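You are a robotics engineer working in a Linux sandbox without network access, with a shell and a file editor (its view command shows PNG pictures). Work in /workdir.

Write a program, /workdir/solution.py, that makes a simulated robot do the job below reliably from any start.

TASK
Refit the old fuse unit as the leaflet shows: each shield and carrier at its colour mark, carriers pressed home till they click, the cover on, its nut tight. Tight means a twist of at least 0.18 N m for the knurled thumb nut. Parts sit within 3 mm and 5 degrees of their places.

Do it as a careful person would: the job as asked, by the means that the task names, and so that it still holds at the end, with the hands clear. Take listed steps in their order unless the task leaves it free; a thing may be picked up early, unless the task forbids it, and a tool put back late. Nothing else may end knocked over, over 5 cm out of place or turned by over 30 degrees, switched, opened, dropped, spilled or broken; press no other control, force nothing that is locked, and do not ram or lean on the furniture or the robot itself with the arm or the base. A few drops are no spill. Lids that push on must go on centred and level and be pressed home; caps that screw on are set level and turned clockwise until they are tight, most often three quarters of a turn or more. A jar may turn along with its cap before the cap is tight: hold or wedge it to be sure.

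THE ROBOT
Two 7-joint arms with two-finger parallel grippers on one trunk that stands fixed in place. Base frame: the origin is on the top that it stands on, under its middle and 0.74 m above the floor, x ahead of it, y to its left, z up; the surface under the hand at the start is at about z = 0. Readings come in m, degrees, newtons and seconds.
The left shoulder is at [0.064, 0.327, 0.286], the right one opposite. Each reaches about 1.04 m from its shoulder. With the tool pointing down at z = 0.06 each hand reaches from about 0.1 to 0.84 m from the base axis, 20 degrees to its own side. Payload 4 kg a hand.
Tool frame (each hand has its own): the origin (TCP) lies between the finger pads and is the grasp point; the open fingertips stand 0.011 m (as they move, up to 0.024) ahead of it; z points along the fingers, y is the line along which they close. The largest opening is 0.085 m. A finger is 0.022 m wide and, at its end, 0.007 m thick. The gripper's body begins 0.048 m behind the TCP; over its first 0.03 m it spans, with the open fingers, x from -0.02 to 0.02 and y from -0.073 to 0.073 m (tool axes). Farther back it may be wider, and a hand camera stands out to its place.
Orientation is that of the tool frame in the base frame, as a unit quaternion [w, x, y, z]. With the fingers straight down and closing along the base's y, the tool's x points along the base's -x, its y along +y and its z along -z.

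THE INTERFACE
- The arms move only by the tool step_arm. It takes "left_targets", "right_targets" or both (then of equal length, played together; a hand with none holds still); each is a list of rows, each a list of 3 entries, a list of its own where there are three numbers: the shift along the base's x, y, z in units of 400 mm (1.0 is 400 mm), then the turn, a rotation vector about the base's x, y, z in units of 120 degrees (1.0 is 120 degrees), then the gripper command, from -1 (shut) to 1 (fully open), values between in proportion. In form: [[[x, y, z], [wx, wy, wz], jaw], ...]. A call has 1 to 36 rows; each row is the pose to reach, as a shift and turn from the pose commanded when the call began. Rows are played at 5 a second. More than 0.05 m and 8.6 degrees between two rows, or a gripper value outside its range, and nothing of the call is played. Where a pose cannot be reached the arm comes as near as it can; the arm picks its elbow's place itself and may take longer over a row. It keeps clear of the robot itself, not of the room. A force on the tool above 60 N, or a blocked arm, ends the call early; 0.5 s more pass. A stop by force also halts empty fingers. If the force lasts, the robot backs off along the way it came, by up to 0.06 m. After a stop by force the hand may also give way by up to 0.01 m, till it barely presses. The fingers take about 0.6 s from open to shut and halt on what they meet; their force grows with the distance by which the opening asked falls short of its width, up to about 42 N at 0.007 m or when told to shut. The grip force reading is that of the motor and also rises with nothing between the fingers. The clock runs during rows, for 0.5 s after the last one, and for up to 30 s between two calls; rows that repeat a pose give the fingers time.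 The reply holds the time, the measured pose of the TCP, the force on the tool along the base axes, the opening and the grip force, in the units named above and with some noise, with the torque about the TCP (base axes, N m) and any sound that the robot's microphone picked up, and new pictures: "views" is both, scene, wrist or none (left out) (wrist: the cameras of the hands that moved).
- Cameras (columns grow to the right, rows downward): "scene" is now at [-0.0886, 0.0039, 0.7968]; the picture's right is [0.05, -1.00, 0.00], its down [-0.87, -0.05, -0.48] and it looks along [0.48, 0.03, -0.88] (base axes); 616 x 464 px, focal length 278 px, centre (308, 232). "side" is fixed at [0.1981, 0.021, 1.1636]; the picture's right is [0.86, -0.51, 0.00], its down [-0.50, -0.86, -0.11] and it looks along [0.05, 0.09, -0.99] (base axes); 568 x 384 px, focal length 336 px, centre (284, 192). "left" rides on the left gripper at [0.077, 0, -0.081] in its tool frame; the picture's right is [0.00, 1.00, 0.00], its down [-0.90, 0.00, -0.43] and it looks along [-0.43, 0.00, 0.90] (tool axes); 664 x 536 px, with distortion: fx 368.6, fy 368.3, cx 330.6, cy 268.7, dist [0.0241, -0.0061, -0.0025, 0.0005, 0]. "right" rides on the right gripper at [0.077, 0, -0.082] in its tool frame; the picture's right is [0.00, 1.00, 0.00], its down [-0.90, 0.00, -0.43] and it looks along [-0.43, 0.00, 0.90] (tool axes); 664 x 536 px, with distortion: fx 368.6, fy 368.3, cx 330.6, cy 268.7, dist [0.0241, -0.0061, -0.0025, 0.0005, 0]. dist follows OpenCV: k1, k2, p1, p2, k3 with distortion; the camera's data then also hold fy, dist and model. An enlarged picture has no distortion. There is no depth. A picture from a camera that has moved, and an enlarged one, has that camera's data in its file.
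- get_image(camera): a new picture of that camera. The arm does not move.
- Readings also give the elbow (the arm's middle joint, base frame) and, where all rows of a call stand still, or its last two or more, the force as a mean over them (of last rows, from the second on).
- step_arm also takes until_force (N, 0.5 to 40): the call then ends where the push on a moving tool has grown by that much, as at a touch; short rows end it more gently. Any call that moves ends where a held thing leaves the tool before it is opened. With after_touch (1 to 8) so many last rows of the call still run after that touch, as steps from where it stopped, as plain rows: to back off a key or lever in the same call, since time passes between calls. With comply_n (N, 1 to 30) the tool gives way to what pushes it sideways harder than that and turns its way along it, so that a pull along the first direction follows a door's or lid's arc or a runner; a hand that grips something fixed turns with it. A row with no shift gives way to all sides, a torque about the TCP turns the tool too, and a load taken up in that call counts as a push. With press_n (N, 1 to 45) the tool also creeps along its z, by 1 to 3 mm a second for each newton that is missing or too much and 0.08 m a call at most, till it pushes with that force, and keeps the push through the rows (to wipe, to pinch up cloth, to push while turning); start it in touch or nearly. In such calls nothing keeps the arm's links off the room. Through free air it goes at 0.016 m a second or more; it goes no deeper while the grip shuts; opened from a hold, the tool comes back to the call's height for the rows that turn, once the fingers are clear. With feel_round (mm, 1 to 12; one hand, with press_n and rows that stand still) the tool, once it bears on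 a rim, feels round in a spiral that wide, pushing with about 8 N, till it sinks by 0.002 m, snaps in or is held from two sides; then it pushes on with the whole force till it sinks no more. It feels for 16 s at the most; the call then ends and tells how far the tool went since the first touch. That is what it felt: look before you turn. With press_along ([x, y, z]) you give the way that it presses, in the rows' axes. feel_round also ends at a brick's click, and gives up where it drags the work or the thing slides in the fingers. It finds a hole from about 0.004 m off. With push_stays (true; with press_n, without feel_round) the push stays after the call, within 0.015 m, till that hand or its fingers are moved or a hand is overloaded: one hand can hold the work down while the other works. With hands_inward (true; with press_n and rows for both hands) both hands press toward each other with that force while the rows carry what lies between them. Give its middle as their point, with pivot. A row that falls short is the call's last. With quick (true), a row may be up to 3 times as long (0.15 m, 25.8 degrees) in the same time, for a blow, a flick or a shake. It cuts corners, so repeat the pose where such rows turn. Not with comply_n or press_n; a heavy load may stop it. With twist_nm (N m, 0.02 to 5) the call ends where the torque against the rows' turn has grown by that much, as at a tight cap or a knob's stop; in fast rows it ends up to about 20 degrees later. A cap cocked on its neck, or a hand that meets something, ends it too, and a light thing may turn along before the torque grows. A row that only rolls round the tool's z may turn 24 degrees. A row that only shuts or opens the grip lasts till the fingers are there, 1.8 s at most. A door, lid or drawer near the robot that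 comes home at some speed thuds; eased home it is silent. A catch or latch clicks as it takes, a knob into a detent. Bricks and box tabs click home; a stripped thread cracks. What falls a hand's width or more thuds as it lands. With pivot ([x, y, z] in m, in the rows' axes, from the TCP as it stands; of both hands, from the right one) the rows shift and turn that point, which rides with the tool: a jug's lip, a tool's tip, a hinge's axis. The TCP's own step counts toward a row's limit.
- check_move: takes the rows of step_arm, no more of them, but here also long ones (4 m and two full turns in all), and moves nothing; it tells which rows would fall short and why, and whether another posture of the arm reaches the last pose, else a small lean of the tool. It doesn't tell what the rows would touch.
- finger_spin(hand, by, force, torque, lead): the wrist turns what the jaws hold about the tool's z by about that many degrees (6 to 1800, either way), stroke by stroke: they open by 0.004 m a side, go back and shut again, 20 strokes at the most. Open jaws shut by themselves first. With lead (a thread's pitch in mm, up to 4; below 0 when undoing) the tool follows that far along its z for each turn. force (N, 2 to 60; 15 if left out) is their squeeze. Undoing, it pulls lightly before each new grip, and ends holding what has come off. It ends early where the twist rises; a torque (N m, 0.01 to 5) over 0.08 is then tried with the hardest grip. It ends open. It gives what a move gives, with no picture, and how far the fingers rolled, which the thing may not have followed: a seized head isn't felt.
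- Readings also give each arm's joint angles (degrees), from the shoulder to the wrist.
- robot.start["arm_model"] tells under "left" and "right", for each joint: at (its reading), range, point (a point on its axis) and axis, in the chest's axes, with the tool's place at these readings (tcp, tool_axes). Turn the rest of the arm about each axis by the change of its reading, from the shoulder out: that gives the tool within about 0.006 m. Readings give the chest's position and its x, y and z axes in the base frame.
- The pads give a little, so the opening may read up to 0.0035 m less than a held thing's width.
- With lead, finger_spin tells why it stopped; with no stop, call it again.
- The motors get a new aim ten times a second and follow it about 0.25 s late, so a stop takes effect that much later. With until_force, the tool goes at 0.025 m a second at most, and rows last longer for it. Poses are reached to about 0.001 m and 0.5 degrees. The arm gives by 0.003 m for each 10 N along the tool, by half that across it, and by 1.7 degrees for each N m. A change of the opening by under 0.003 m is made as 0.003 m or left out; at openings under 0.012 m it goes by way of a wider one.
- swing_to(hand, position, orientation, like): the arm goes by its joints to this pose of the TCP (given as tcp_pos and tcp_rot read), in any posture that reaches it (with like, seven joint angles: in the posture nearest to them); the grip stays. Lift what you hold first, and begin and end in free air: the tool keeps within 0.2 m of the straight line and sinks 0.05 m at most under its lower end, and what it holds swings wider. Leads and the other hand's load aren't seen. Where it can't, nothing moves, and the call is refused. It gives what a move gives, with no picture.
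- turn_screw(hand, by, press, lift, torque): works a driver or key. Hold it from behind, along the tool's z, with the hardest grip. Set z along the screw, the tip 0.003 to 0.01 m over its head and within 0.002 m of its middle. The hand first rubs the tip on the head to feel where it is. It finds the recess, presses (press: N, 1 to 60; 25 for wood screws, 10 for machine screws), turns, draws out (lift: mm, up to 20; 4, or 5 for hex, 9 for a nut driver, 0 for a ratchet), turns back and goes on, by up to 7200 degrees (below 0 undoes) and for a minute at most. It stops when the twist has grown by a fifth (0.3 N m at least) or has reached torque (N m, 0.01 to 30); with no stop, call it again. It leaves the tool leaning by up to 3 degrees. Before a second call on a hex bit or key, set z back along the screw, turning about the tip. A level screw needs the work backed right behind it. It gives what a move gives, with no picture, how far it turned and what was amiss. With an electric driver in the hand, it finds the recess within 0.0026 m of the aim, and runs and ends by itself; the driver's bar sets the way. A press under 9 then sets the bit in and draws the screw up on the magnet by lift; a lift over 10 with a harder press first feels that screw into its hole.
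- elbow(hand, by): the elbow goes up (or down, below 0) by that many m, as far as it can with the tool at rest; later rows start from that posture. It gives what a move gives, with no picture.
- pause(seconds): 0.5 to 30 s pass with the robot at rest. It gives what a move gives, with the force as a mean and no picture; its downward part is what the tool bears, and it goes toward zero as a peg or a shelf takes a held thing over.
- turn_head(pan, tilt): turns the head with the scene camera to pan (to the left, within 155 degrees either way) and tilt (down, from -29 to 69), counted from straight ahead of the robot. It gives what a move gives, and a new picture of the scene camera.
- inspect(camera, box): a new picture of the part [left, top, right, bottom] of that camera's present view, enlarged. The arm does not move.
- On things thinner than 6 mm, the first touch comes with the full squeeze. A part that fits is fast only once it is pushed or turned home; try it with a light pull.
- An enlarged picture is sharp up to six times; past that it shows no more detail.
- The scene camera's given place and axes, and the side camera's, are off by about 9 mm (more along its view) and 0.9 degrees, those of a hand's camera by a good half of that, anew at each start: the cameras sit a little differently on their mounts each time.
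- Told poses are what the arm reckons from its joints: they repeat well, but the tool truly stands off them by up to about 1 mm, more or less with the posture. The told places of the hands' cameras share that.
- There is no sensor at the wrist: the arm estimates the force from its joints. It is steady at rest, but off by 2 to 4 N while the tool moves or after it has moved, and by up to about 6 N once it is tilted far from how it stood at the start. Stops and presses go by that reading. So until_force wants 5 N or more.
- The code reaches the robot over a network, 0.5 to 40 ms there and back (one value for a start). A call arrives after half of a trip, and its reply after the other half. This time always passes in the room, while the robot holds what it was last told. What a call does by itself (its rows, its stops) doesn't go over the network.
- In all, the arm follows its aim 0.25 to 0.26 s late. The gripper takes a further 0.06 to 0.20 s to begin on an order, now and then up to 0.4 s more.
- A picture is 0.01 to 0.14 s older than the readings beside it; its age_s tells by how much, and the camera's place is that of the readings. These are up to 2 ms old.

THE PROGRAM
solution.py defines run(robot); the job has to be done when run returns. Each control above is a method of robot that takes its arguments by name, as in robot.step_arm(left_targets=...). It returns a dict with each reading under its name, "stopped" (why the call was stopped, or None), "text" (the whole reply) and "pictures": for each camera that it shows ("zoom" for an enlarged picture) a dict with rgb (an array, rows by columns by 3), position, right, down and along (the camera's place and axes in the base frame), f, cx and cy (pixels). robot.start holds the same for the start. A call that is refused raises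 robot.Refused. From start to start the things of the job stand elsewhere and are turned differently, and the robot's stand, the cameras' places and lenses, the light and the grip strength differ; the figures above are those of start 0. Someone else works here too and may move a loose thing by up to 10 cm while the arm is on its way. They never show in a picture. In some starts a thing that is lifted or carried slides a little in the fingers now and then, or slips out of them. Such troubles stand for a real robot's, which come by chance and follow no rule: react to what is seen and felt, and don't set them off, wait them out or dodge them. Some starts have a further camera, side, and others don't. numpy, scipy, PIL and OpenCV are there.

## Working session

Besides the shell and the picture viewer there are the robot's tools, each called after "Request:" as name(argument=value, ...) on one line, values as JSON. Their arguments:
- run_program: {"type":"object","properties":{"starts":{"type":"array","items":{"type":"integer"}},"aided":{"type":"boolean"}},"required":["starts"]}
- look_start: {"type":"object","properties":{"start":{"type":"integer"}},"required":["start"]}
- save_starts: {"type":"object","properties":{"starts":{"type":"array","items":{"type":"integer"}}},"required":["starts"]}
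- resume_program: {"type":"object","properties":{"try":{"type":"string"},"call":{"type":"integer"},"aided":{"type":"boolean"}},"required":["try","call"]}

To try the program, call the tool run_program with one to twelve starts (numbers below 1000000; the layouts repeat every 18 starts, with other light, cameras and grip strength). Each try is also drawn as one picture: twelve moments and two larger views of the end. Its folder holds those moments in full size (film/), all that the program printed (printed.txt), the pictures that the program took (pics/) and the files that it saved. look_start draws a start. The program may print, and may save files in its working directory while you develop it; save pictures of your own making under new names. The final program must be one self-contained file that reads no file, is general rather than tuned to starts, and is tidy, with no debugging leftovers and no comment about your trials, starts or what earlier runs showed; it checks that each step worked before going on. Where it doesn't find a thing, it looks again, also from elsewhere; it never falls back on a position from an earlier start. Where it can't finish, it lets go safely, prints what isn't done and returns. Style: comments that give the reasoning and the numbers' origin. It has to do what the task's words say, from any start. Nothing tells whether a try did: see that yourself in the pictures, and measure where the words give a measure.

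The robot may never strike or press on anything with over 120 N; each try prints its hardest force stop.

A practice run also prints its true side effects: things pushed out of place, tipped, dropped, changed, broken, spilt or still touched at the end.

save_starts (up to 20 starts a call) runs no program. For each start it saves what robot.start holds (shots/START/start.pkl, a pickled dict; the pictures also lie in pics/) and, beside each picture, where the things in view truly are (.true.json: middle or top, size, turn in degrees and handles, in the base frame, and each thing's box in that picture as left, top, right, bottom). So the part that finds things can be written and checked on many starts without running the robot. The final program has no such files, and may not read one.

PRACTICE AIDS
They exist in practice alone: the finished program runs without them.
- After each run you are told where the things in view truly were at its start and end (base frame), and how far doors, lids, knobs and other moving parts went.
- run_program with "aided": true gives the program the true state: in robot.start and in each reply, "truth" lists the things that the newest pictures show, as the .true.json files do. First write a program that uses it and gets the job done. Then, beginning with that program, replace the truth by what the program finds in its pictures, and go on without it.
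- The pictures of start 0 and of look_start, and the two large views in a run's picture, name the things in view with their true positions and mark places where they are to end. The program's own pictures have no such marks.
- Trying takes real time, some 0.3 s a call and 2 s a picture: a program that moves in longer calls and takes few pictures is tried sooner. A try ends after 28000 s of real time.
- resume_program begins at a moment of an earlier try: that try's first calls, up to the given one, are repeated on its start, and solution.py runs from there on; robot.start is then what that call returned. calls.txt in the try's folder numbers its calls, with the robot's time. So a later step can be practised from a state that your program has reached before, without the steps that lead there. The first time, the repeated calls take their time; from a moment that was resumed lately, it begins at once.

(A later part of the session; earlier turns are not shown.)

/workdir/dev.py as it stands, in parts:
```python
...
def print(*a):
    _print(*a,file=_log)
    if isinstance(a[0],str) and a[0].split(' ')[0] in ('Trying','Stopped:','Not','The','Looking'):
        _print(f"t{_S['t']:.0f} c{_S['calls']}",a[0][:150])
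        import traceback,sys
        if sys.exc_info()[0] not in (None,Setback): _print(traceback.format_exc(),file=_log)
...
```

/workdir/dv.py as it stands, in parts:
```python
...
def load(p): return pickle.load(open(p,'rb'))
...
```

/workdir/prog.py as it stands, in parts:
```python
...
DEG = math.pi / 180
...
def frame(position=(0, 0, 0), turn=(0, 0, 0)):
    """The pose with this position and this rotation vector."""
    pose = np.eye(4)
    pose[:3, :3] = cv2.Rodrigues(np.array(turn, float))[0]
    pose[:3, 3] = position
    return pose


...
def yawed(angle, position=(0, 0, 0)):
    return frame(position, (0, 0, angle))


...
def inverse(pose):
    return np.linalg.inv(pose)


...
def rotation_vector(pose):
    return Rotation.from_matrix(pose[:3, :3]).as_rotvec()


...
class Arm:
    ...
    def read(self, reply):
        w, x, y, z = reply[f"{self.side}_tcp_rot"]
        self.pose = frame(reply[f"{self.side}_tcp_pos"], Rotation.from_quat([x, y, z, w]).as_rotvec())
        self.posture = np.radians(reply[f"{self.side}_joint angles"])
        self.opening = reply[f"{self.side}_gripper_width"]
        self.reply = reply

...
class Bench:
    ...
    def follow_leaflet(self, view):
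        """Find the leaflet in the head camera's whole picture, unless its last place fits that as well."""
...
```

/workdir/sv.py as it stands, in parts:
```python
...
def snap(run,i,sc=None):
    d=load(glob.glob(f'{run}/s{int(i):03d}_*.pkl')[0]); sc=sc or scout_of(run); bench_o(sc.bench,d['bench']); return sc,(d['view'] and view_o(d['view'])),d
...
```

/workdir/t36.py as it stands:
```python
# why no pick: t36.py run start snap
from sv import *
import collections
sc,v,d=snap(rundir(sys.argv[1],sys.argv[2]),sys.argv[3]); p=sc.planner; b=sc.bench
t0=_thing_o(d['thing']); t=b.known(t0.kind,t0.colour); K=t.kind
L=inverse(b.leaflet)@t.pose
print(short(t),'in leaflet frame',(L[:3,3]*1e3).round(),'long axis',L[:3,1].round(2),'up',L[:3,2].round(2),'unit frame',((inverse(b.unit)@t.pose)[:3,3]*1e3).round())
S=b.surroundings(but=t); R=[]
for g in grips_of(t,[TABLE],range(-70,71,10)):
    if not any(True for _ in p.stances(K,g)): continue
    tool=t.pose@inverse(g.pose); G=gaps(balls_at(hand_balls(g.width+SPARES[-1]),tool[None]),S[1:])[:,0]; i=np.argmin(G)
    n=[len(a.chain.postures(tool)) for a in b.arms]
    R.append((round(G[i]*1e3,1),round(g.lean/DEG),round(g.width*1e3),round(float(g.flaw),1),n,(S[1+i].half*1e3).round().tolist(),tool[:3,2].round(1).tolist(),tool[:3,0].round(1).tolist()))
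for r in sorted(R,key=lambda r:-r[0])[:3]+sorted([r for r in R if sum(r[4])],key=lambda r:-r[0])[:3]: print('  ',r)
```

View /workdir/v/a.png

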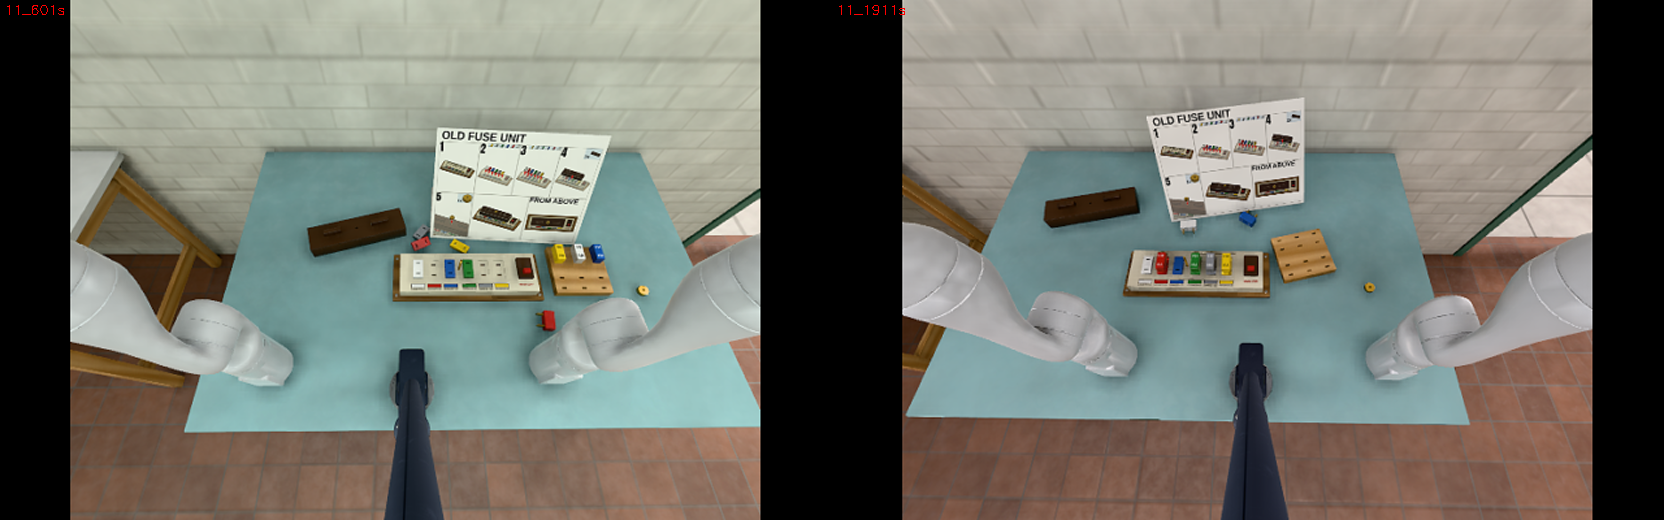

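```bash
cd /workdir && export OMP_NUM_THREADS=1 OPENBLAS_NUM_THREADS=1 && sed -i 's/^from sv import \*/from sv import *\nfrom sv import _thing_o/' t36.py && for a in "35 31 55" "35 31 64" "35 31 67" "36 32 202" "36 32 250"; do python3 t36.py $a; done
```

```text
gy.shF(433,-28,6|0.00) in leaflet frame [ 16. 236.   2.] long axis [-0.83  0.56  0.01] up [ 0.01 -0.01  1.  ] unit frame [-97. 138. -36.]
   (np.float64(0.3), 20, 52, 2.3, [9, 6], [136.0, 38.0, 23.0], [-0.2, -0.3, -0.9], [-0.6, -0.8, 0.3])
   (np.float64(0.3), 20, 52, 2.3, [9, 7], [136.0, 38.0, 23.0], [-0.2, -0.3, -0.9], [0.6, 0.8, -0.3])
   (np.float64(-0.8), 30, 52, 0.0, [9, 6], [136.0, 38.0, 23.0], [-0.3, -0.4, -0.9], [-0.5, -0.7, 0.5])
   (np.float64(0.3), 20, 52, 2.3, [9, 6], [136.0, 38.0, 23.0], [-0.2, -0.3, -0.9], [-0.6, -0.8, 0.3])
   (np.float64(0.3), 20, 52, 2.3, [9, 7], [136.0, 38.0, 23.0], [-0.2, -0.3, -0.9], [0.6, 0.8, -0.3])
   (np.float64(-0.8), 30, 52, 0.0, [9, 6], [136.0, 38.0, 23.0], [-0.3, -0.4, -0.9], [-0.5, -0.7, 0.5])
rd.shF(394,-27,6|0.00) in leaflet frame [-23. 236.   3.] long axis [-0.5   0.87  0.01] up [ 0.01 -0.01  1.  ] unit frame [-98.  98. -36.]
   (np.float64(-0.5), 20, 26, 2.3, [14, 9], [14.0, 27.0, 7.0], [0.2, -0.3, -0.9], [0.4, -0.8, 0.3])
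   (np.float64(-0.5), 20, 26, 2.3, [14, 8], [14.0, 27.0, 7.0], [0.2, -0.3, -0.9], [-0.4, 0.8, -0.3])
   (np.float64(-1.6), 20, 26, 1.6, [14, 9], [14.0, 27.0, 7.0], [0.2, -0.3, -0.9], [0.4, -0.8, 0.3])
   (np.float64(-0.5), 20, 26, 2.3, [14, 9], [14.0, 27.0, 7.0], [0.2, -0.3, -0.9], [0.4, -0.8, 0.3])
   (np.float64(-0.5), 20, 26, 2.3, [14, 8], [14.0, 27.0, 7.0], [0.2, -0.3, -0.9], [-0.4, 0.8, -0.3])
   (np.float64(-1.6), 20, 26, 1.6, [14, 9], [14.0, 27.0, 7.0], [0.2, -0.3, -0.9], [0.4, -0.8, 0.3])
yw.shF(386,-139,6|0.00) in leaflet frame [-26. 124.   1.] long axis [-0.5  -0.87 -0.01] up [ 0.01 -0.01  1.  ] unit frame [ 14.  91. -36.]
   (np.float64(-7.3), 30, 52, 2.3, [13, 12], [17.0, 225.0, 162.0], [0.4, -0.3, -0.9], [0.7, -0.5, 0.5])
   (np.float64(-7.3), 30, 52, 2.3, [13, 12], [17.0, 225.0, 162.0], [0.4, -0.3, -0.9], [-0.7, 0.5, -0.5])
   (np.float64(-7.9), 20, 52, 2.3, [12, 10], [17.0, 225.0, 162.0], [0.3, -0.2, -0.9], [0.8, -0.5, 0.3])
   (np.float64(-7.3), 30, 52, 2.3, [13, 12], [17.0, 225.0, 162.0], [0.4, -0.3, -0.9], [0.7, -0.5, 0.5])
   (np.float64(-7.3), 30, 52, 2.3, [13, 12], [17.0, 225.0, 162.0], [0.4, -0.3, -0.9], [-0.7, 0.5, -0.5])
   (np.float64(-7.9), 20, 52, 2.3, [12, 10], [17.0, 225.0, 162.0], [0.3, -0.2, -0.9], [0.8, -0.5, 0.3])
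we.caS(445,196,11|0.00) in leaflet frame [-16. 164.  -9.] long axis [ 0.14  0.99 -0.  ] up [ 0.99 -0.14 -0.  ] unit frame [-19. 151. -31.]
   (np.float64(-7.9), 10, 48, 1.6, [12, 8], [17.0, 225.0, 162.0], [0.2, 0.0, -1.0], [-1.0, -0.1, -0.2])
   (np.float64(-9.0), 20, 48, 1.6, [13, 9], [17.0, 225.0, 162.0], [0.3, 0.0, -0.9], [0.9, 0.1, 0.3])
   (np.float64(-9.0), 20, 48, 1.6, [13, 9], [17.0, 225.0, 162.0], [0.3, 0.0, -0.9], [-0.9, -0.1, -0.3])
   (np.float64(-7.9), 10, 48, 1.6, [12, 8], [17.0, 225.0, 162.0], [0.2, 0.0, -1.0], [-1.0, -0.1, -0.2])
   (np.float64(-9.0), 20, 48, 1.6, [13, 9], [17.0, 225.0, 162.0], [0.3, 0.0, -0.9], [0.9, 0.1, 0.3])
   (np.float64(-9.0), 20, 48, 1.6, [13, 9], [17.0, 225.0, 162.0], [0.3, 0.0, -0.9], [-0.9, -0.1, -0.3])
be.caS(473,14,11|0.00) in leaflet frame [-30. -19.  -8.] long axis [-0.73 -0.69  0.01] up [-0.69  0.73 -0.  ] unit frame [162. 178. -31.]
   (np.float64(-11.9), 60, 26, 0.7, [8, 7], [17.0, 225.0, 162.0], [0.5, 0.7, -0.5], [0.3, 0.4, 0.9])
   (np.float64(-12.5), 50, 26, 0.7, [9, 7], [17.0, 225.0, 162.0], [0.4, 0.6, -0.6], [0.4, 0.5, 0.8])
   (np.float64(-12.5), 50, 26, 0.7, [9, 6], [17.0, 225.0, 162.0], [0.4, 0.6, -0.6], [-0.4, -0.5, -0.8])
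   (np.float64(-11.9), 60, 26, 0.7, [8, 7], [17.0, 225.0, 162.0], [0.5, 0.7, -0.5], [0.3, 0.4, 0.9])
   (np.float64(-12.5), 50, 26, 0.7, [9, 7], [17.0, 225.0, 162.0], [0.4, 0.6, -0.6], [0.4, 0.5, 0.8])
   (np.float64(-12.5), 50, 26, 0.7, [9, 6], [17.0, 225.0, 162.0], [0.4, 0.6, -0.6], [-0.4, -0.5, -0.8])
```

```bash
cd /workdir && export OMP_NUM_THREADS=1 OPENBLAS_NUM_THREADS=1 && cat > t37.py <<'E'
from sv import *
for run in sorted(glob.glob('/workdir/runs/02[01]_start*')):
    a=load(sorted(glob.glob(run+'/s*_advance.pkl'))[0])
    f=sorted(glob.glob(run+'/s*_glance.pkl'))[0]; sc,v,d=snap(run,os.path.basename(f)[1:4]); b=sc.bench
    T=[x for x in d['truth'] if 'leaflet' in x['name']][0]
    yaw=(T.get('turn',T.get('yaw',T.get('turn_deg',0)))+90)*DEG
    true=yawed(yaw,[*T['centre'][:2],0])@frame((-.0965,0,0))
    def err(P): E=inverse(true)@P; return f"{E[0,3]*1e3:5.1f} {E[1,3]*1e3:5.1f} {E[2,3]*1e3:5.1f} {rotation_vector(E)[2]/DEG:4.1f}"
    old=b.leaflet; b.leaflet=None; b.follow_leaflet(v)
    print(run[-11:],'kept',err(old),'| fresh',err(b.leaflet))
print(T)
E
python3 t37.py
```

```text
Traceback (most recent call last):
  File "/workdir/t37.py", line 5, in <module>
    T=[x for x in d['truth'] if 'leaflet' in x['name']][0]
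      ~~~~~~~~~~~~~~~~~~~~~~~~~~~~~~~~~~~~~~~~~~~~~~~~~^^^
IndexError: list index out of range
```

```bash
cd /workdir && export OMP_NUM_THREADS=1 OPENBLAS_NUM_THREADS=1 && python3 - <<'E'
s=open('/workdir/t37.py').read()
s=s.replace("T=[x for x in d['truth'] if 'leaflet' in x['name']][0]","T=[x for g in sorted(glob.glob(run+'/s*_glance.pkl'))[:3] for x in load(g)['truth'] if 'leaflet' in x['name']]\n    if not T: continue\n    T=T[0]")
open('/workdir/t37.py','w').write(s)
E
python3 t37.py
```

```text
021_start13 kept  -4.7   4.2  17.1 -0.2 | fresh   7.3  -0.2   0.0  2.0
021_start15 kept  15.8 -20.4 -16.8 -0.5 | fresh   6.0  -7.3   0.0 -0.0
[]
```

```bash
cd /workdir && ls && wc -l src/*.py && diff -rq src src_032; cat build.py
```

```text
ba.py
ba2.py
ba3.py
build.py
col.py
cv.py
dev.py
dev1.py
dv.py
e1.py
e2.py
e3.py
e4.py
e5.py
ed.py
ev.py
ex1.py
ex2.py
ex3.py
ex4.py
ex5.py
ex6.py
ex7.py
ex8.py
exlib.py
kin.py
lg.sh
lib0.py
lv.py
m1.py
mkres.py
mkres2.py
mont.py
montage.py
only_end.py
pe.py
pe_b2.pkl
pe_b3.pkl
pe_base.pkl
pe_c1.pkl
pe_c2.pkl
pics
plan_all.sh
prog.py
res.py
runs
shots
snap.py
solution.py
src
src_027
src_028
src_029
src_032
start0
sv.py
t1.py
t10.py
t11.py
t12.py
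t13.py
t14.py
t15.py
t16.py
t17.py
t18.py
t19.py
t2.py
t20.py
t21.py
t22.py
t23.py
t24.py
t25.py
t26.py
t27.py
t28.py
t29.py
t3.py
t30.py
t31.py
t32.pkl
t32.py
t33.py
t34.pkl
t34.py
t35.py
t36.py
t37.py
t4.py
t5.py
t6.py
t7.py
t8.py
t9.py
tab.py
tools.py
v
x1.py
x2.py
   187 src/a_geometry.py
   177 src/b_models.py
   353 src/c_arm.py
   257 src/d_sight.py
   249 src/e_find.py
   270 src/f_bench.py
   294 src/g_plan.py
   185 src/h_scout.py
   362 src/i_job.py
  2334 total
Files src/d_sight.py and src_032/d_sight.py differ
Files src/e_find.py and src_032/e_find.py differ
Files src/f_bench.py and src_032/f_bench.py differ
Files src/g_plan.py and src_032/g_plan.py differ
Files src/i_job.py and src_032/i_job.py differ
import glob,sys
# usage: build.py [dev.py]  -> solution.py (modules, then optional dev overrides)
src=''.join(open(f).read() for f in sorted(glob.glob('/workdir/src/*.py')))
open('/workdir/prog.py','w').write(src)
open('/workdir/solution.py','w').write(src+''.join('\n\n'+open(f).read() for f in sys.argv[1:]))
```

```bash
cd /workdir && cat src/h_scout.py && cat src/g_plan.py
```

```text
# ---------------------------------------------------------------------------- looking round

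HEAD_TILT = 62       # degrees; this shows the table from the mast's foot to the leaflet
ZOOM = 3             # gives the head camera about a pixel to the millimetre
FAINT = 0.5          # a plain view of a part matches by 0.6 to 1, a misreading mostly by less than this
PARTS = [*itertools.product((SHIELD, CARRIER), MARK_TINTS), (COVER, ""), (NUT, "")]


class Scout:
    """Moves the arms through free air, and looks round with the head and both hands."""

    def __init__(self, robot):
        self.robot = robot
        self.arms = [Arm(robot, side) for side in ("left", "right")]
        self.bench = Bench(self.arms)
        self.planner = Planner(self.bench)
        self.head_correction = None

    def go(self, arm, goal):
        """Take an arm to a posture by a clear way."""
        # The arm picks its elbow's place by itself, so a posture is only ever met to a few degrees.
        if np.abs(arm.posture - goal).max() < 8 * DEG and apart(arm.pose, arm.chain.forward(goal)[0][0])[0] < 10 * MM:
            return
        solids = self.bench.obstacles(arm, self.planner.other(arm).posture, but=arm.load) + [CLUTTER]
        # An arm must also get out of a tight corner, so the search is long, and is begun anew if it fails.
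        routes = (arm.route(arm.posture, goal, arm.balls(), solids, tries=1000) for _ in range(3))
        route = next(filter(None, routes), None)
        if route is None:
            raise Setback(f"no clear way for the {arm.side} arm")
        for posture in route:
            arm.swing(posture)

    def park(self, arms):
        for arm in arms:
            self.go(arm, self.planner.parked[arm])

    def travel(self, arm, postures):
        """Take an arm to the nearest of these postures, with the other arm out of its way."""
        postures = np.atleast_2d(postures)
        self.park([self.planner.other(arm)])
        self.go(arm, postures[np.argmin(effort(arm.posture, postures))])

    def head_view(self):
        return View(self.robot.get_image(camera="scene")["pictures"]["scene"], self.head_correction)

    def glance(self):
        """Bring the large things up to date, since someone may have moved them into the arms' way."""
        view = self.head_view()
        self.bench.follow_leaflet(view)
        self.bench.study(view, small=False)
        return view

    def zoom(self, corner, opposite):
        window = np.rint([*corner, *opposite]).astype(int).tolist()
        return View(self.robot.inspect(camera="scene", box=window)["pictures"]["zoom"], self.head_correction)

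    def outline(self):
        """Find the unit, the table and the leaflet roughly, in the head camera's whole picture."""
        bench = self.bench
        for pan in (0, 15, -15):
            self.robot.turn_head(pan=pan, tilt=HEAD_TILT)
            view = self.head_view()
            bench.unit = sight_unit(view)
            if bench.unit is not None:
                bench.outline_table(view)
                bench.follow_leaflet(view)
                if bench.leaflet is not None:
                    return view
        raise Setback("the unit or its leaflet is not in view")

    def calibrate_hand(self, arm):
        """Look at the unit from three sides to find where a hand's camera truly sits. Gives the views."""
        bench, sightings = self.bench, []
        # Views from opposite sides tell an offset of the camera from one of the unit, views from
        # different heights tell it from a lean, and views of both ends give the camera's roll.
        stations = [self.planner.viewpoint(arm, carried(bench.unit, (along, 0, 0)), distance, yaw * DEG)
                    for along, distance, yaw in ((-0.08, 0.19, 90), (0, 0.29, 0), (0.08, 0.19, -90), (0, 0.29, 180))]
        stations = [postures for postures in stations if len(postures)]
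        while stations and len(sightings) < 3:
            nearest = np.argmin([effort(arm.posture, postures).min() for postures in stations])
            try:
                self.travel(arm, stations.pop(nearest))
                view = arm.look()
                sightings.append((view, locate_unit(view, bench.unit)))
            except Setback as reason:
                print(f"Looking from elsewhere: {reason}")
        if len(sightings) < 2:
            raise Setback(f"the {arm.side} camera cannot be calibrated")
        arm.correction, bench.unit = calibrate(sightings, bench.unit)
        for view, _ in sightings:
            view.pose = view.told @ arm.correction
        return [view for view, _ in sightings]

    def prepare(self):
        """Calibrate the three cameras on the unit and find the parts. Gives the ways' colours."""
        bench = self.bench
        self.park(self.arms)
        whole = self.outline()
        pixels = whole.pixels(CASE.at(bench.unit).corners)
        close = self.zoom(np.maximum(pixels.min(0) - 10, 0), np.minimum(pixels.max(0) + 10, whole.size))
        seen = locate_unit(close, bench.unit)
        views = [view for arm in self.arms for view in self.calibrate_hand(arm)]
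        # The hands have now told where the unit truly is; all that the head saw is off alike.
        error = bench.unit @ inverse(seen)
        self.head_correction = inverse(whole.told) @ error @ whole.told
        whole.pose = error @ whole.told
        bench.outline_table(whole)
        bench.leaflet = error @ bench.leaflet
        self.search(PARTS, least_match=0)
        return bench.read_marks(views)

    def survey(self):
        """Go over the table with the head camera, in overlapping enlarged tiles."""
        bench = self.bench
        self.park(self.arms)
        bench.bare[:] = False
        bench.drop_doubles(math.inf)
        whole = self.glance()
        size = np.array(whole.size)
        tile = size / ZOOM
        pixels = np.clip(whole.pixels(bench.cells[bench.table & bench.within_reach()]), 0, size)
        first, last = pixels.min(0), np.maximum(pixels.max(0) - tile, pixels.min(0))
        # They overlap by a fifth, so that a part on a border is whole in one of them.
        counts = 1 + np.ceil((last - first) / (0.8 * tile)).astype(int)
        for corner in itertools.product(*map(np.linspace, first, last, counts)):
            bench.study(self.zoom(corner, np.minimum(corner + tile, size)))

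    def peek(self, target):
        """Look at a place with whichever hand gets a clear view of it soonest."""
        fixtures, options = self.bench.fixtures(), []
        for arm, yaw, lean in itertools.product(self.arms, range(0, 360, 45), (0, -25, 25)):
            postures = self.planner.viewpoint(arm, target, 0.33, yaw * DEG, lean * DEG)
            if len(postures):
                eye = (arm.chain.forward(postures[0])[0][0] @ arm.mount)[:3, 3]
                around = target + 0.05 * np.column_stack([circle(8), np.zeros(8)])
                hidden = np.any([solid.hides(eye, around) for solid in fixtures], 0).mean()
                cost = self.planner.delay(arm, postures).min() + 12 * hidden + abs(lean) / 15
                options.append((cost, arm, postures))
        for _, arm, postures in sorted(options, key=lambda option: option[0])[:4]:
            try:
                self.travel(arm, postures)
            except Setback as reason:
                print(f"Looking from elsewhere: {reason}")
            else:
                self.bench.study(arm.look())
                return

    def hiding_places(self):
        """Where a part may be that a survey has missed: on unseen table, or else on something large."""
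        bench = self.bench
        # The most promising place has much unseen table round it, and lies before the robot, near the unit.
        spans = np.linalg.norm(bench.cells - bench.unit[:3, 3], axis=2)
        likely = np.exp(-(spans / 0.55) ** 4 - ((bench.cells[..., 0] - 0.3) / 0.3) ** 6)
        unseen = bench.unseen()
        for _ in range(12):
            unseen &= bench.unseen()
            if unseen.any():
                promise = cv2.GaussianBlur(unseen * likely, (0, 0), 4) * unseen
                target = bench.cells.reshape(-1, 3)[np.argmax(promise)]
                unseen &= np.linalg.norm(bench.cells - target, axis=2) > 0.06
                yield target
        yield from [thing.place for thing in bench.things if thing.kind in (HOLDER, COVER)]
        yield bench.unit[:3, 3]

    def search(self, wanted, least_match=FAINT):
        """Survey the table; then, while any of these parts is missing, peek at where it may hide."""
        self.survey()
        for target in self.hiding_places():
            sightings = [self.bench.known(*part) for part in wanted]
            if all(thing and thing.match >= least_match for thing in sightings):
                return
            self.peek(target)

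    def find(self, kind, colour):
        """A part's best sighting. If that is faint, look closer; if there is none, look everywhere."""
        thing = self.bench.known(kind, colour)
        if thing and thing.match < FAINT:
            self.peek(thing.place)
        if not self.bench.known(kind, colour):
            self.search([(kind, colour)])
        if not self.bench.known(kind, colour):
            raise Setback(f"the {name_of(kind, colour)} is nowhere to be seen")
        return self.bench.known(kind, colour)


# ---------------------------------------------------------------------------- planning

RISE = 80 * MM       # the hand comes down to a part or a seat, and leaves it, over this height
SPARES = (22 * MM, 14 * MM, 8 * MM)    # how much wider than a part the fingers open, the best first
HALF_TURN = yawed(math.pi)


@dataclass(eq=False)
class Grip:
    """A way to hold a part."""
    pose: np.ndarray     # of the part, in the tool frame
    width: float         # between the pads
    lean: float          # of the hand, as the part is taken
    by_ends: bool        # along its y, as it must be held to be fitted
    flaw: float          # 0 for a deep grip on its middle, about 1 for each way in which it is not


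@dataclass(eq=False)
class Pick:
    """A way for an arm to get at a part."""
    arm: Arm
    grip: Grip
    opening: float       # of the fingers as they come down
    lift: np.ndarray     # from the grip's place to where the hand comes from and goes back to
    postures: np.ndarray  # that the arm may have there


@dataclass(eq=False)
class Move:
    """A part's way from where it lies to a seat or to a free spot."""
    pick: Pick
    start: np.ndarray    # the posture over the part
    goal: np.ndarray     # the part's pose when it is let go
    end: np.ndarray      # the posture over the goal
    cost: float
    final: bool = False  # the goal is its seat


def turns_left(kind, pose):
    """How many quarter turns a part needs to stand upright."""
    up = pose[2, 2]
    return 0 if up > 0.7 or (kind.reversible and up < -0.7) else 2 if up < -0.7 else 1


def grips_of(thing, solids, leans):
    """Ways to hold a part as it lies among solids: by two opposite upright faces, the hand leaning sideways."""
    kind = thing.kind
    vertical = np.argmax(np.abs(thing.pose[2, :3]))
    up = np.eye(3)[vertical] * np.sign(thing.pose[2, vertical])
    closings = [np.eye(3)[axis] for axis in range(3) if axis != vertical and kind.half[axis] < 38 * MM]
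    if kind is NUT:
        # The nut is taken across any level diameter; on its rim it has only one.
        up = up if vertical == 2 else normed(thing.pose[2, :3] * [1, 1, 0])
        closings = [np.append(way, 0) for way in circle(12)[:6]] if vertical == 2 else [np.cross(up, UP)]
    floor = (kind.corners @ up).min()
    for closing, lean, camera_side in itertools.product(closings, leans, (1, -1)):
        side, angle = np.cross(up, closing) * (1 if lean >= 0 else -1), abs(lean) * DEG
        width = 2 * (kind.half[0] if kind is NUT else np.abs(closing) @ kind.half)
        approach = side * math.sin(angle) - up * math.cos(angle)
        across = side * math.cos(angle) + up * math.sin(angle)
        # The pad's lowest corner stays 3.5 mm over the ground. As the hand leans, that corner
        # moves in under the part's middle, so that the pad keeps covering the face.
        depth = min(-floor - 3.5 * MM, kind.grip_depth + 8 * MM * math.sin(2 * angle))
        # Where that is tight, as between a carrier's blades, a grip higher up or off the middle may do.
        variants = list(itertools.product(np.array([0, 5.5, -5.5, -9]) * MM, (False, True)))
        corners = [(offset - PAD_HALF_WIDTH * math.cos(2 * angle)) * side - (depth / 2 - 1 * MM if high else depth) * up
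                   for offset, high in variants]
        tools = np.array([frame_of(corner + PAD_HALF_WIDTH * across - tip_reach(width) * approach,
                                   camera_side * across, approach) for corner in corners])
        fingers = balls_at(hand_balls(width + SPARES[-1]), thing.pose @ tools)
        clear = gaps(fingers, solids + thing.solids()).min(0) > CLEAR
        if kind is NUT:
            # Being round, it touches the pads along a line only; they must reach to that line's middle.
            middles = inverse(tools)[:, :3, 3]
            clear &= (np.abs(middles[:, 0]) < PAD_HALF_WIDTH + 0.5 * MM) & (middles[:, 2] < tip_reach(width))
        for tool, (offset, high) in itertools.compress(zip(tools, variants), clear):
            flaw = abs(offset) / (5.5 * MM) + 0.65 * high
            yield Grip(inverse(tool), width, angle, kind is NUT or closing[1] == 1, flaw)


class Planner:
    """Chooses the arm, the grip and the postures for a part's next move."""

    def __init__(self, bench):
        self.bench = bench
        self.failed = []     # arms, and tool poses in which they came to grief
        # An idle arm waits out at its own side, where it hides least from the head camera.
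        self.parked = {}
        for arm in bench.arms:
            outward = np.sign(arm.chain.shoulder[1])
            postures = arm.chain.postures(frame_of((0.07, outward * 0.7, 0.34), (0, outward, 0), -UP))
            self.parked[arm] = postures[np.argmin(np.abs(postures).sum(1))]

    def other(self, arm):
        return next(each for each in self.bench.arms if each is not arm)

    def obstacles(self, arm, but=None):
        return self.bench.obstacles(arm, self.parked[self.other(arm)], but)

    def delay(self, arm, postures):
        """The effort to bring an arm to postures, with that of parking the other arm first."""
        other = self.other(arm)
        return effort(arm.posture, postures) + effort(other.posture, self.parked[other])

    def shuns(self, arm, tool):
        return any(each is arm and np.less(apart(pose, tool), (8 * MM, 6 * DEG)).all() for each, pose in self.failed)

    def picks(self, thing, grip):
        """For each arm that can take a part in this grip, how; with the fingers as wide as there is room."""
        tool = thing.pose @ inverse(grip.pose)
        # Under an overhang, such as the mast's bracket, a part comes out slantwise from off the table.
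        slant = -normed(tool[:3, 2] * [1, 1, 0]) * (grip.lean > 0 and thing.kind.lowest(thing.pose) < 2 * MM)
        lifts = [RISE * UP] + [RISE * (UP + 0.7 * slant)] * bool(slant.any())
        for arm in self.bench.arms:
            if self.shuns(arm, tool):
                continue
            solids, loaded = self.obstacles(arm, but=thing), hand_balls(grip.width, thing.kind, grip)
            for lift, spare in itertools.product(lifts, SPARES):
                opening = min(grip.width + spare, FULL_OPENING)
                postures = arm.reach(tool, lift, hand_balls(opening), solids + thing.solids())
                way_out = np.array([frame(share * lift) @ tool for share in (0.4, 0.7, 1)])
                if len(postures) and gaps(balls_at(loaded, way_out), solids).min() > CLEAR:
                    yield Pick(arm, grip, opening, lift, postures)
                    break

    def grips(self, thing, leans=range(-70, 71, 10)):
        return grips_of(thing, self.bench.surroundings(but=thing), leans)

    def move_to(self, thing, pick, goal, final=False):
        """The cheapest move that lowers a part so taken to a goal and lets it go there, or None."""
        arm, grip = pick.arm, pick.grip
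        solids = self.obstacles(arm, but=thing)
        if final:
            # The fingertips go right down to the unit's face, so the unit itself doesn't count.
            solids = [solid for solid in solids if solid.corners[:, 2].max() > FACE_HEIGHT + 10 * MM]
        else:
            # There is a choice of spots, so take one with room to spare.
            solids = [solid if solid is TABLE else solid.grown(15 * MM) for solid in solids]
        opened = hand_balls(min(grip.width + SPARES[-1], FULL_OPENING))
        tool = goal @ inverse(grip.pose)
        ends = arm.reach(tool, RISE * UP, opened, solids)
        if not len(ends) or self.shuns(arm, tool):
            return None
        costs = self.delay(arm, pick.postures)[:, None] + effort(pick.postures[:, None], ends[None])
        start, end = np.unravel_index(np.argmin(costs), costs.shape)
        return Move(pick, pick.postures[start], goal, ends[end],
                    costs.min() - 60 * (pick.opening - grip.width), final)

    def passable(self, thing, move):
        """Whether a way for a move is soon found; if not, another move is the better choice."""
        arm, grip = move.pick.arm, move.pick.grip
        balls, solids = hand_balls(grip.width, thing.kind, grip), self.obstacles(arm, but=thing) + [CLUTTER]
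        return arm.route(move.start, move.end, balls, solids, tries=150) is not None

    def direct(self, thing, seat):
        """The cheapest move straight to the seat, or None."""
        if turns_left(thing.kind, thing.pose):
            return None
        # A part fits either way round, and a reversible one either way up.
        seat = seat @ OVER if thing.pose[2, 2] < 0 else seat
        grips = sorted((grip for grip in self.grips(thing, (0,)) if grip.by_ends and grip.flaw <= 1),
                       key=lambda grip: grip.flaw)
        for _, alike in itertools.groupby(grips, lambda grip: grip.flaw):
            moves = [self.move_to(thing, pick, goal, True) for grip in alike
                     for pick in self.picks(thing, grip) for goal in (seat, seat @ HALF_TURN)]
            for move in sorted(filter(None, moves), key=lambda move: move.cost):
                if self.passable(thing, move):
                    return move
        return None

    @staticmethod
    def stances(kind, grip):
        """The ways in which a part held so can be stood on the table, by a turn about the closing line.

        Gives the hand's lean for each, and the part's rotation.
        """
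        # One of the part's axes that is square to the closing line must then be level or upright.
        across, _, along = grip.pose[:3, 2 if abs(grip.pose[1, 2]) < 0.7 else 0]
        least = math.atan2(across, along) % (math.pi / 2)
        for lean in (least, least - math.pi / 2):
            stance = kind.resting(frame(turn=(0, math.pi - lean, 0)) @ grip.pose, 0, 0, 0)
            lowest = (balls_at(hand_balls(grip.width), (stance @ inverse(grip.pose))[None])[0] @ [0, 0, 1, -1]).min()
            if abs(lean) < 71 * DEG and lowest > CLEAR:
                yield abs(lean), stance

    def leads_on(self, thing, pose, seat):
        """Whether a part, in this pose, could go straight to its seat, or else be turned toward upright."""
        present, thing.pose = thing.pose, pose
        left = turns_left(thing.kind, pose)
        try:
            if not left:
                return self.direct(thing, seat) is not None
            return any(turns_left(thing.kind, stance) < left and any(self.picks(thing, grip))
                       for grip in self.grips(thing, (-60, -50, -40, 40, 50, 60))
                       for _, stance in self.stances(thing.kind, grip))
        finally:
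            thing.pose = present

    def set_aside(self, thing, pick, stance, seat, fussy=True):
        """A move that stands a part, so turned, on a free spot; if fussy, one from which it can go on."""
        arm = pick.arm
        spots, room = self.bench.free_spots(np.linalg.norm(thing.kind.half[:2]) + 25 * MM)

        def awkward(points, each):
            """How far places lie outside the ring, 0.28 to 0.62 m from its foot, that suits an arm."""
            span = np.linalg.norm((points - each.chain.shoulder)[..., :2], axis=-1)
            return np.maximum(np.abs(span - 0.45) - 0.17, 0)

        taker = min((arm, self.other(arm)), key=lambda each: max(awkward(seat[:3, 3], each), 0.05))
        # Best is a spot on the way, with room round it, that suits both arms and is well before the mast.
        # A part that has still to be turned needs more room, for a hand that leans.
        wanted = 0.11 + 0.04 * turns_left(thing.kind, stance)
        costs = (np.linalg.norm(spots - thing.place, axis=1) + np.linalg.norm(spots - seat[:3, 3], axis=1) / 2
                 + 5 * np.maximum(wanted - room, 0) + 4 * awkward(spots, arm) + 10 * awkward(spots, taker)
                 + 5 * np.maximum(0.16 - spots[:, 0], 0))
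        blocked = 0
        for _ in range(min(8, len(spots))):
            spot = spots[np.argmin(costs)]
            # If this spot won't do, nor will its neighbours.
            costs[np.linalg.norm(spots - spot, axis=1) < 0.07] += 10
            moves = [self.move_to(thing, pick, thing.kind.resting(yawed(yaw * DEG) @ stance, *spot[:2], 0))
                     for yaw in range(0, 360, 30)]
            for move in sorted(filter(None, moves), key=lambda move: move.cost)[:4]:
                if not fussy or self.leads_on(thing, move.goal, seat):
                    if self.passable(thing, move):
                        return move
                    blocked += 1
                    if blocked > 1:    # then the trouble lies at the start
                        return None
        return None

    def staging(self, thing, seat):
        """A move to a free spot that leaves the part as nearly upright as can be."""
        options = []
        for grip in self.grips(thing):
            # The less the hand leans the better, and with its camera up, where it sees the part well.
            camera_low = (thing.pose @ inverse(grip.pose))[2, 0] < -0.1
            drawbacks = grip.flaw + 0.5 * (not grip.by_ends) + 0.3 * camera_low
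            options += [(turns_left(thing.kind, stance), max(grip.lean, lean) + drawbacks, grip, stance)
                        for lean, stance in self.stances(thing.kind, grip)]
        failures = [0, 0, 0]
        for left, _, grip, stance in sorted(options, key=lambda option: option[:2]):
            if left <= turns_left(thing.kind, thing.pose) and failures[left] < 6:
                for pick in sorted(self.picks(thing, grip), key=lambda pick: self.delay(pick.arm, pick.postures).min()):
                    move = self.set_aside(thing, pick, stance, seat)
                    if move:
                        return move
                    failures[left] += 1
        return None

    def next_move(self, thing, seat):
        move = self.direct(thing, seat) or self.staging(thing, seat)
        if move is None:
            # Rather than give up, doubt the sighting, and try again what has failed.
            thing.match = 0.0
            self.failed.clear()
            raise Setback(f"no way to take the {thing}")
        return move

    def way_down(self, arm, seat):
        """A move that stands a hand's load on any free spot, or None."""
        thing = replace(arm.load, pose=arm.pose @ arm.grip.pose)
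        # If the part has slid up between the fingers, plan as if it hadn't: their tips then touch first.
        for slack in (0, 5 * MM, 15 * MM):
            grip = replace(arm.grip, pose=raised(arm.grip.pose, slack))
            pick = Pick(arm, grip, grip.width, RISE * UP, arm.posture[None])
            ways = sorted(self.stances(thing.kind, grip), key=lambda way: (turns_left(thing.kind, way[1]), way[0]))
            for _, stance in ways:
                move = self.set_aside(thing, pick, stance, seat, fussy=False)
                if move:
                    return move
        return None

    def spinning_postures(self, arm, place):
        """Postures over a place with the tool upright, the elbow up and the last joint near its middle."""
        solids = [solid for solid in self.obstacles(arm) if solid.corners[:, 2].max() > place[2]]
        postures = np.vstack([arm.reach(frame_of(place, (*way, 0), -UP), RISE * UP, hand_balls(FULL_OPENING), solids)
                              for way in circle(12)])
        elbows = arm.chain.forward(postures)[1][:, 3, 2]
        # Turning the tool clockwise lowers the last joint's angle by about two thirds as much.
        return postures[np.argsort(np.abs(postures[:, 6] - 40 * DEG) - 10 * elbows)]

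    def viewpoint(self, arm, target, distance, yaw, lean=0.0):
        """Postures in which the hand's camera sees a target from so far, above the fingers.

        Yaw is the camera's side of the hand. The target shows 14 degrees off the tool's axis,
        in the middle of the part of the picture that the fingers leave free.
        """
        tool = frame_of(target, (math.cos(yaw), math.sin(yaw), 0), -UP) @ frame(turn=(0, lean, 0))
        ahead = arm.mount[:3, 3] + distance * np.array([-math.sin(14 * DEG), 0, math.cos(14 * DEG)])
        solids = placed(self.obstacles(arm) + [CLUTTER], frame(), 10 * MM)
        return arm.reach(tool @ frame(-ahead), np.zeros(3), arm.balls(), solids)
```

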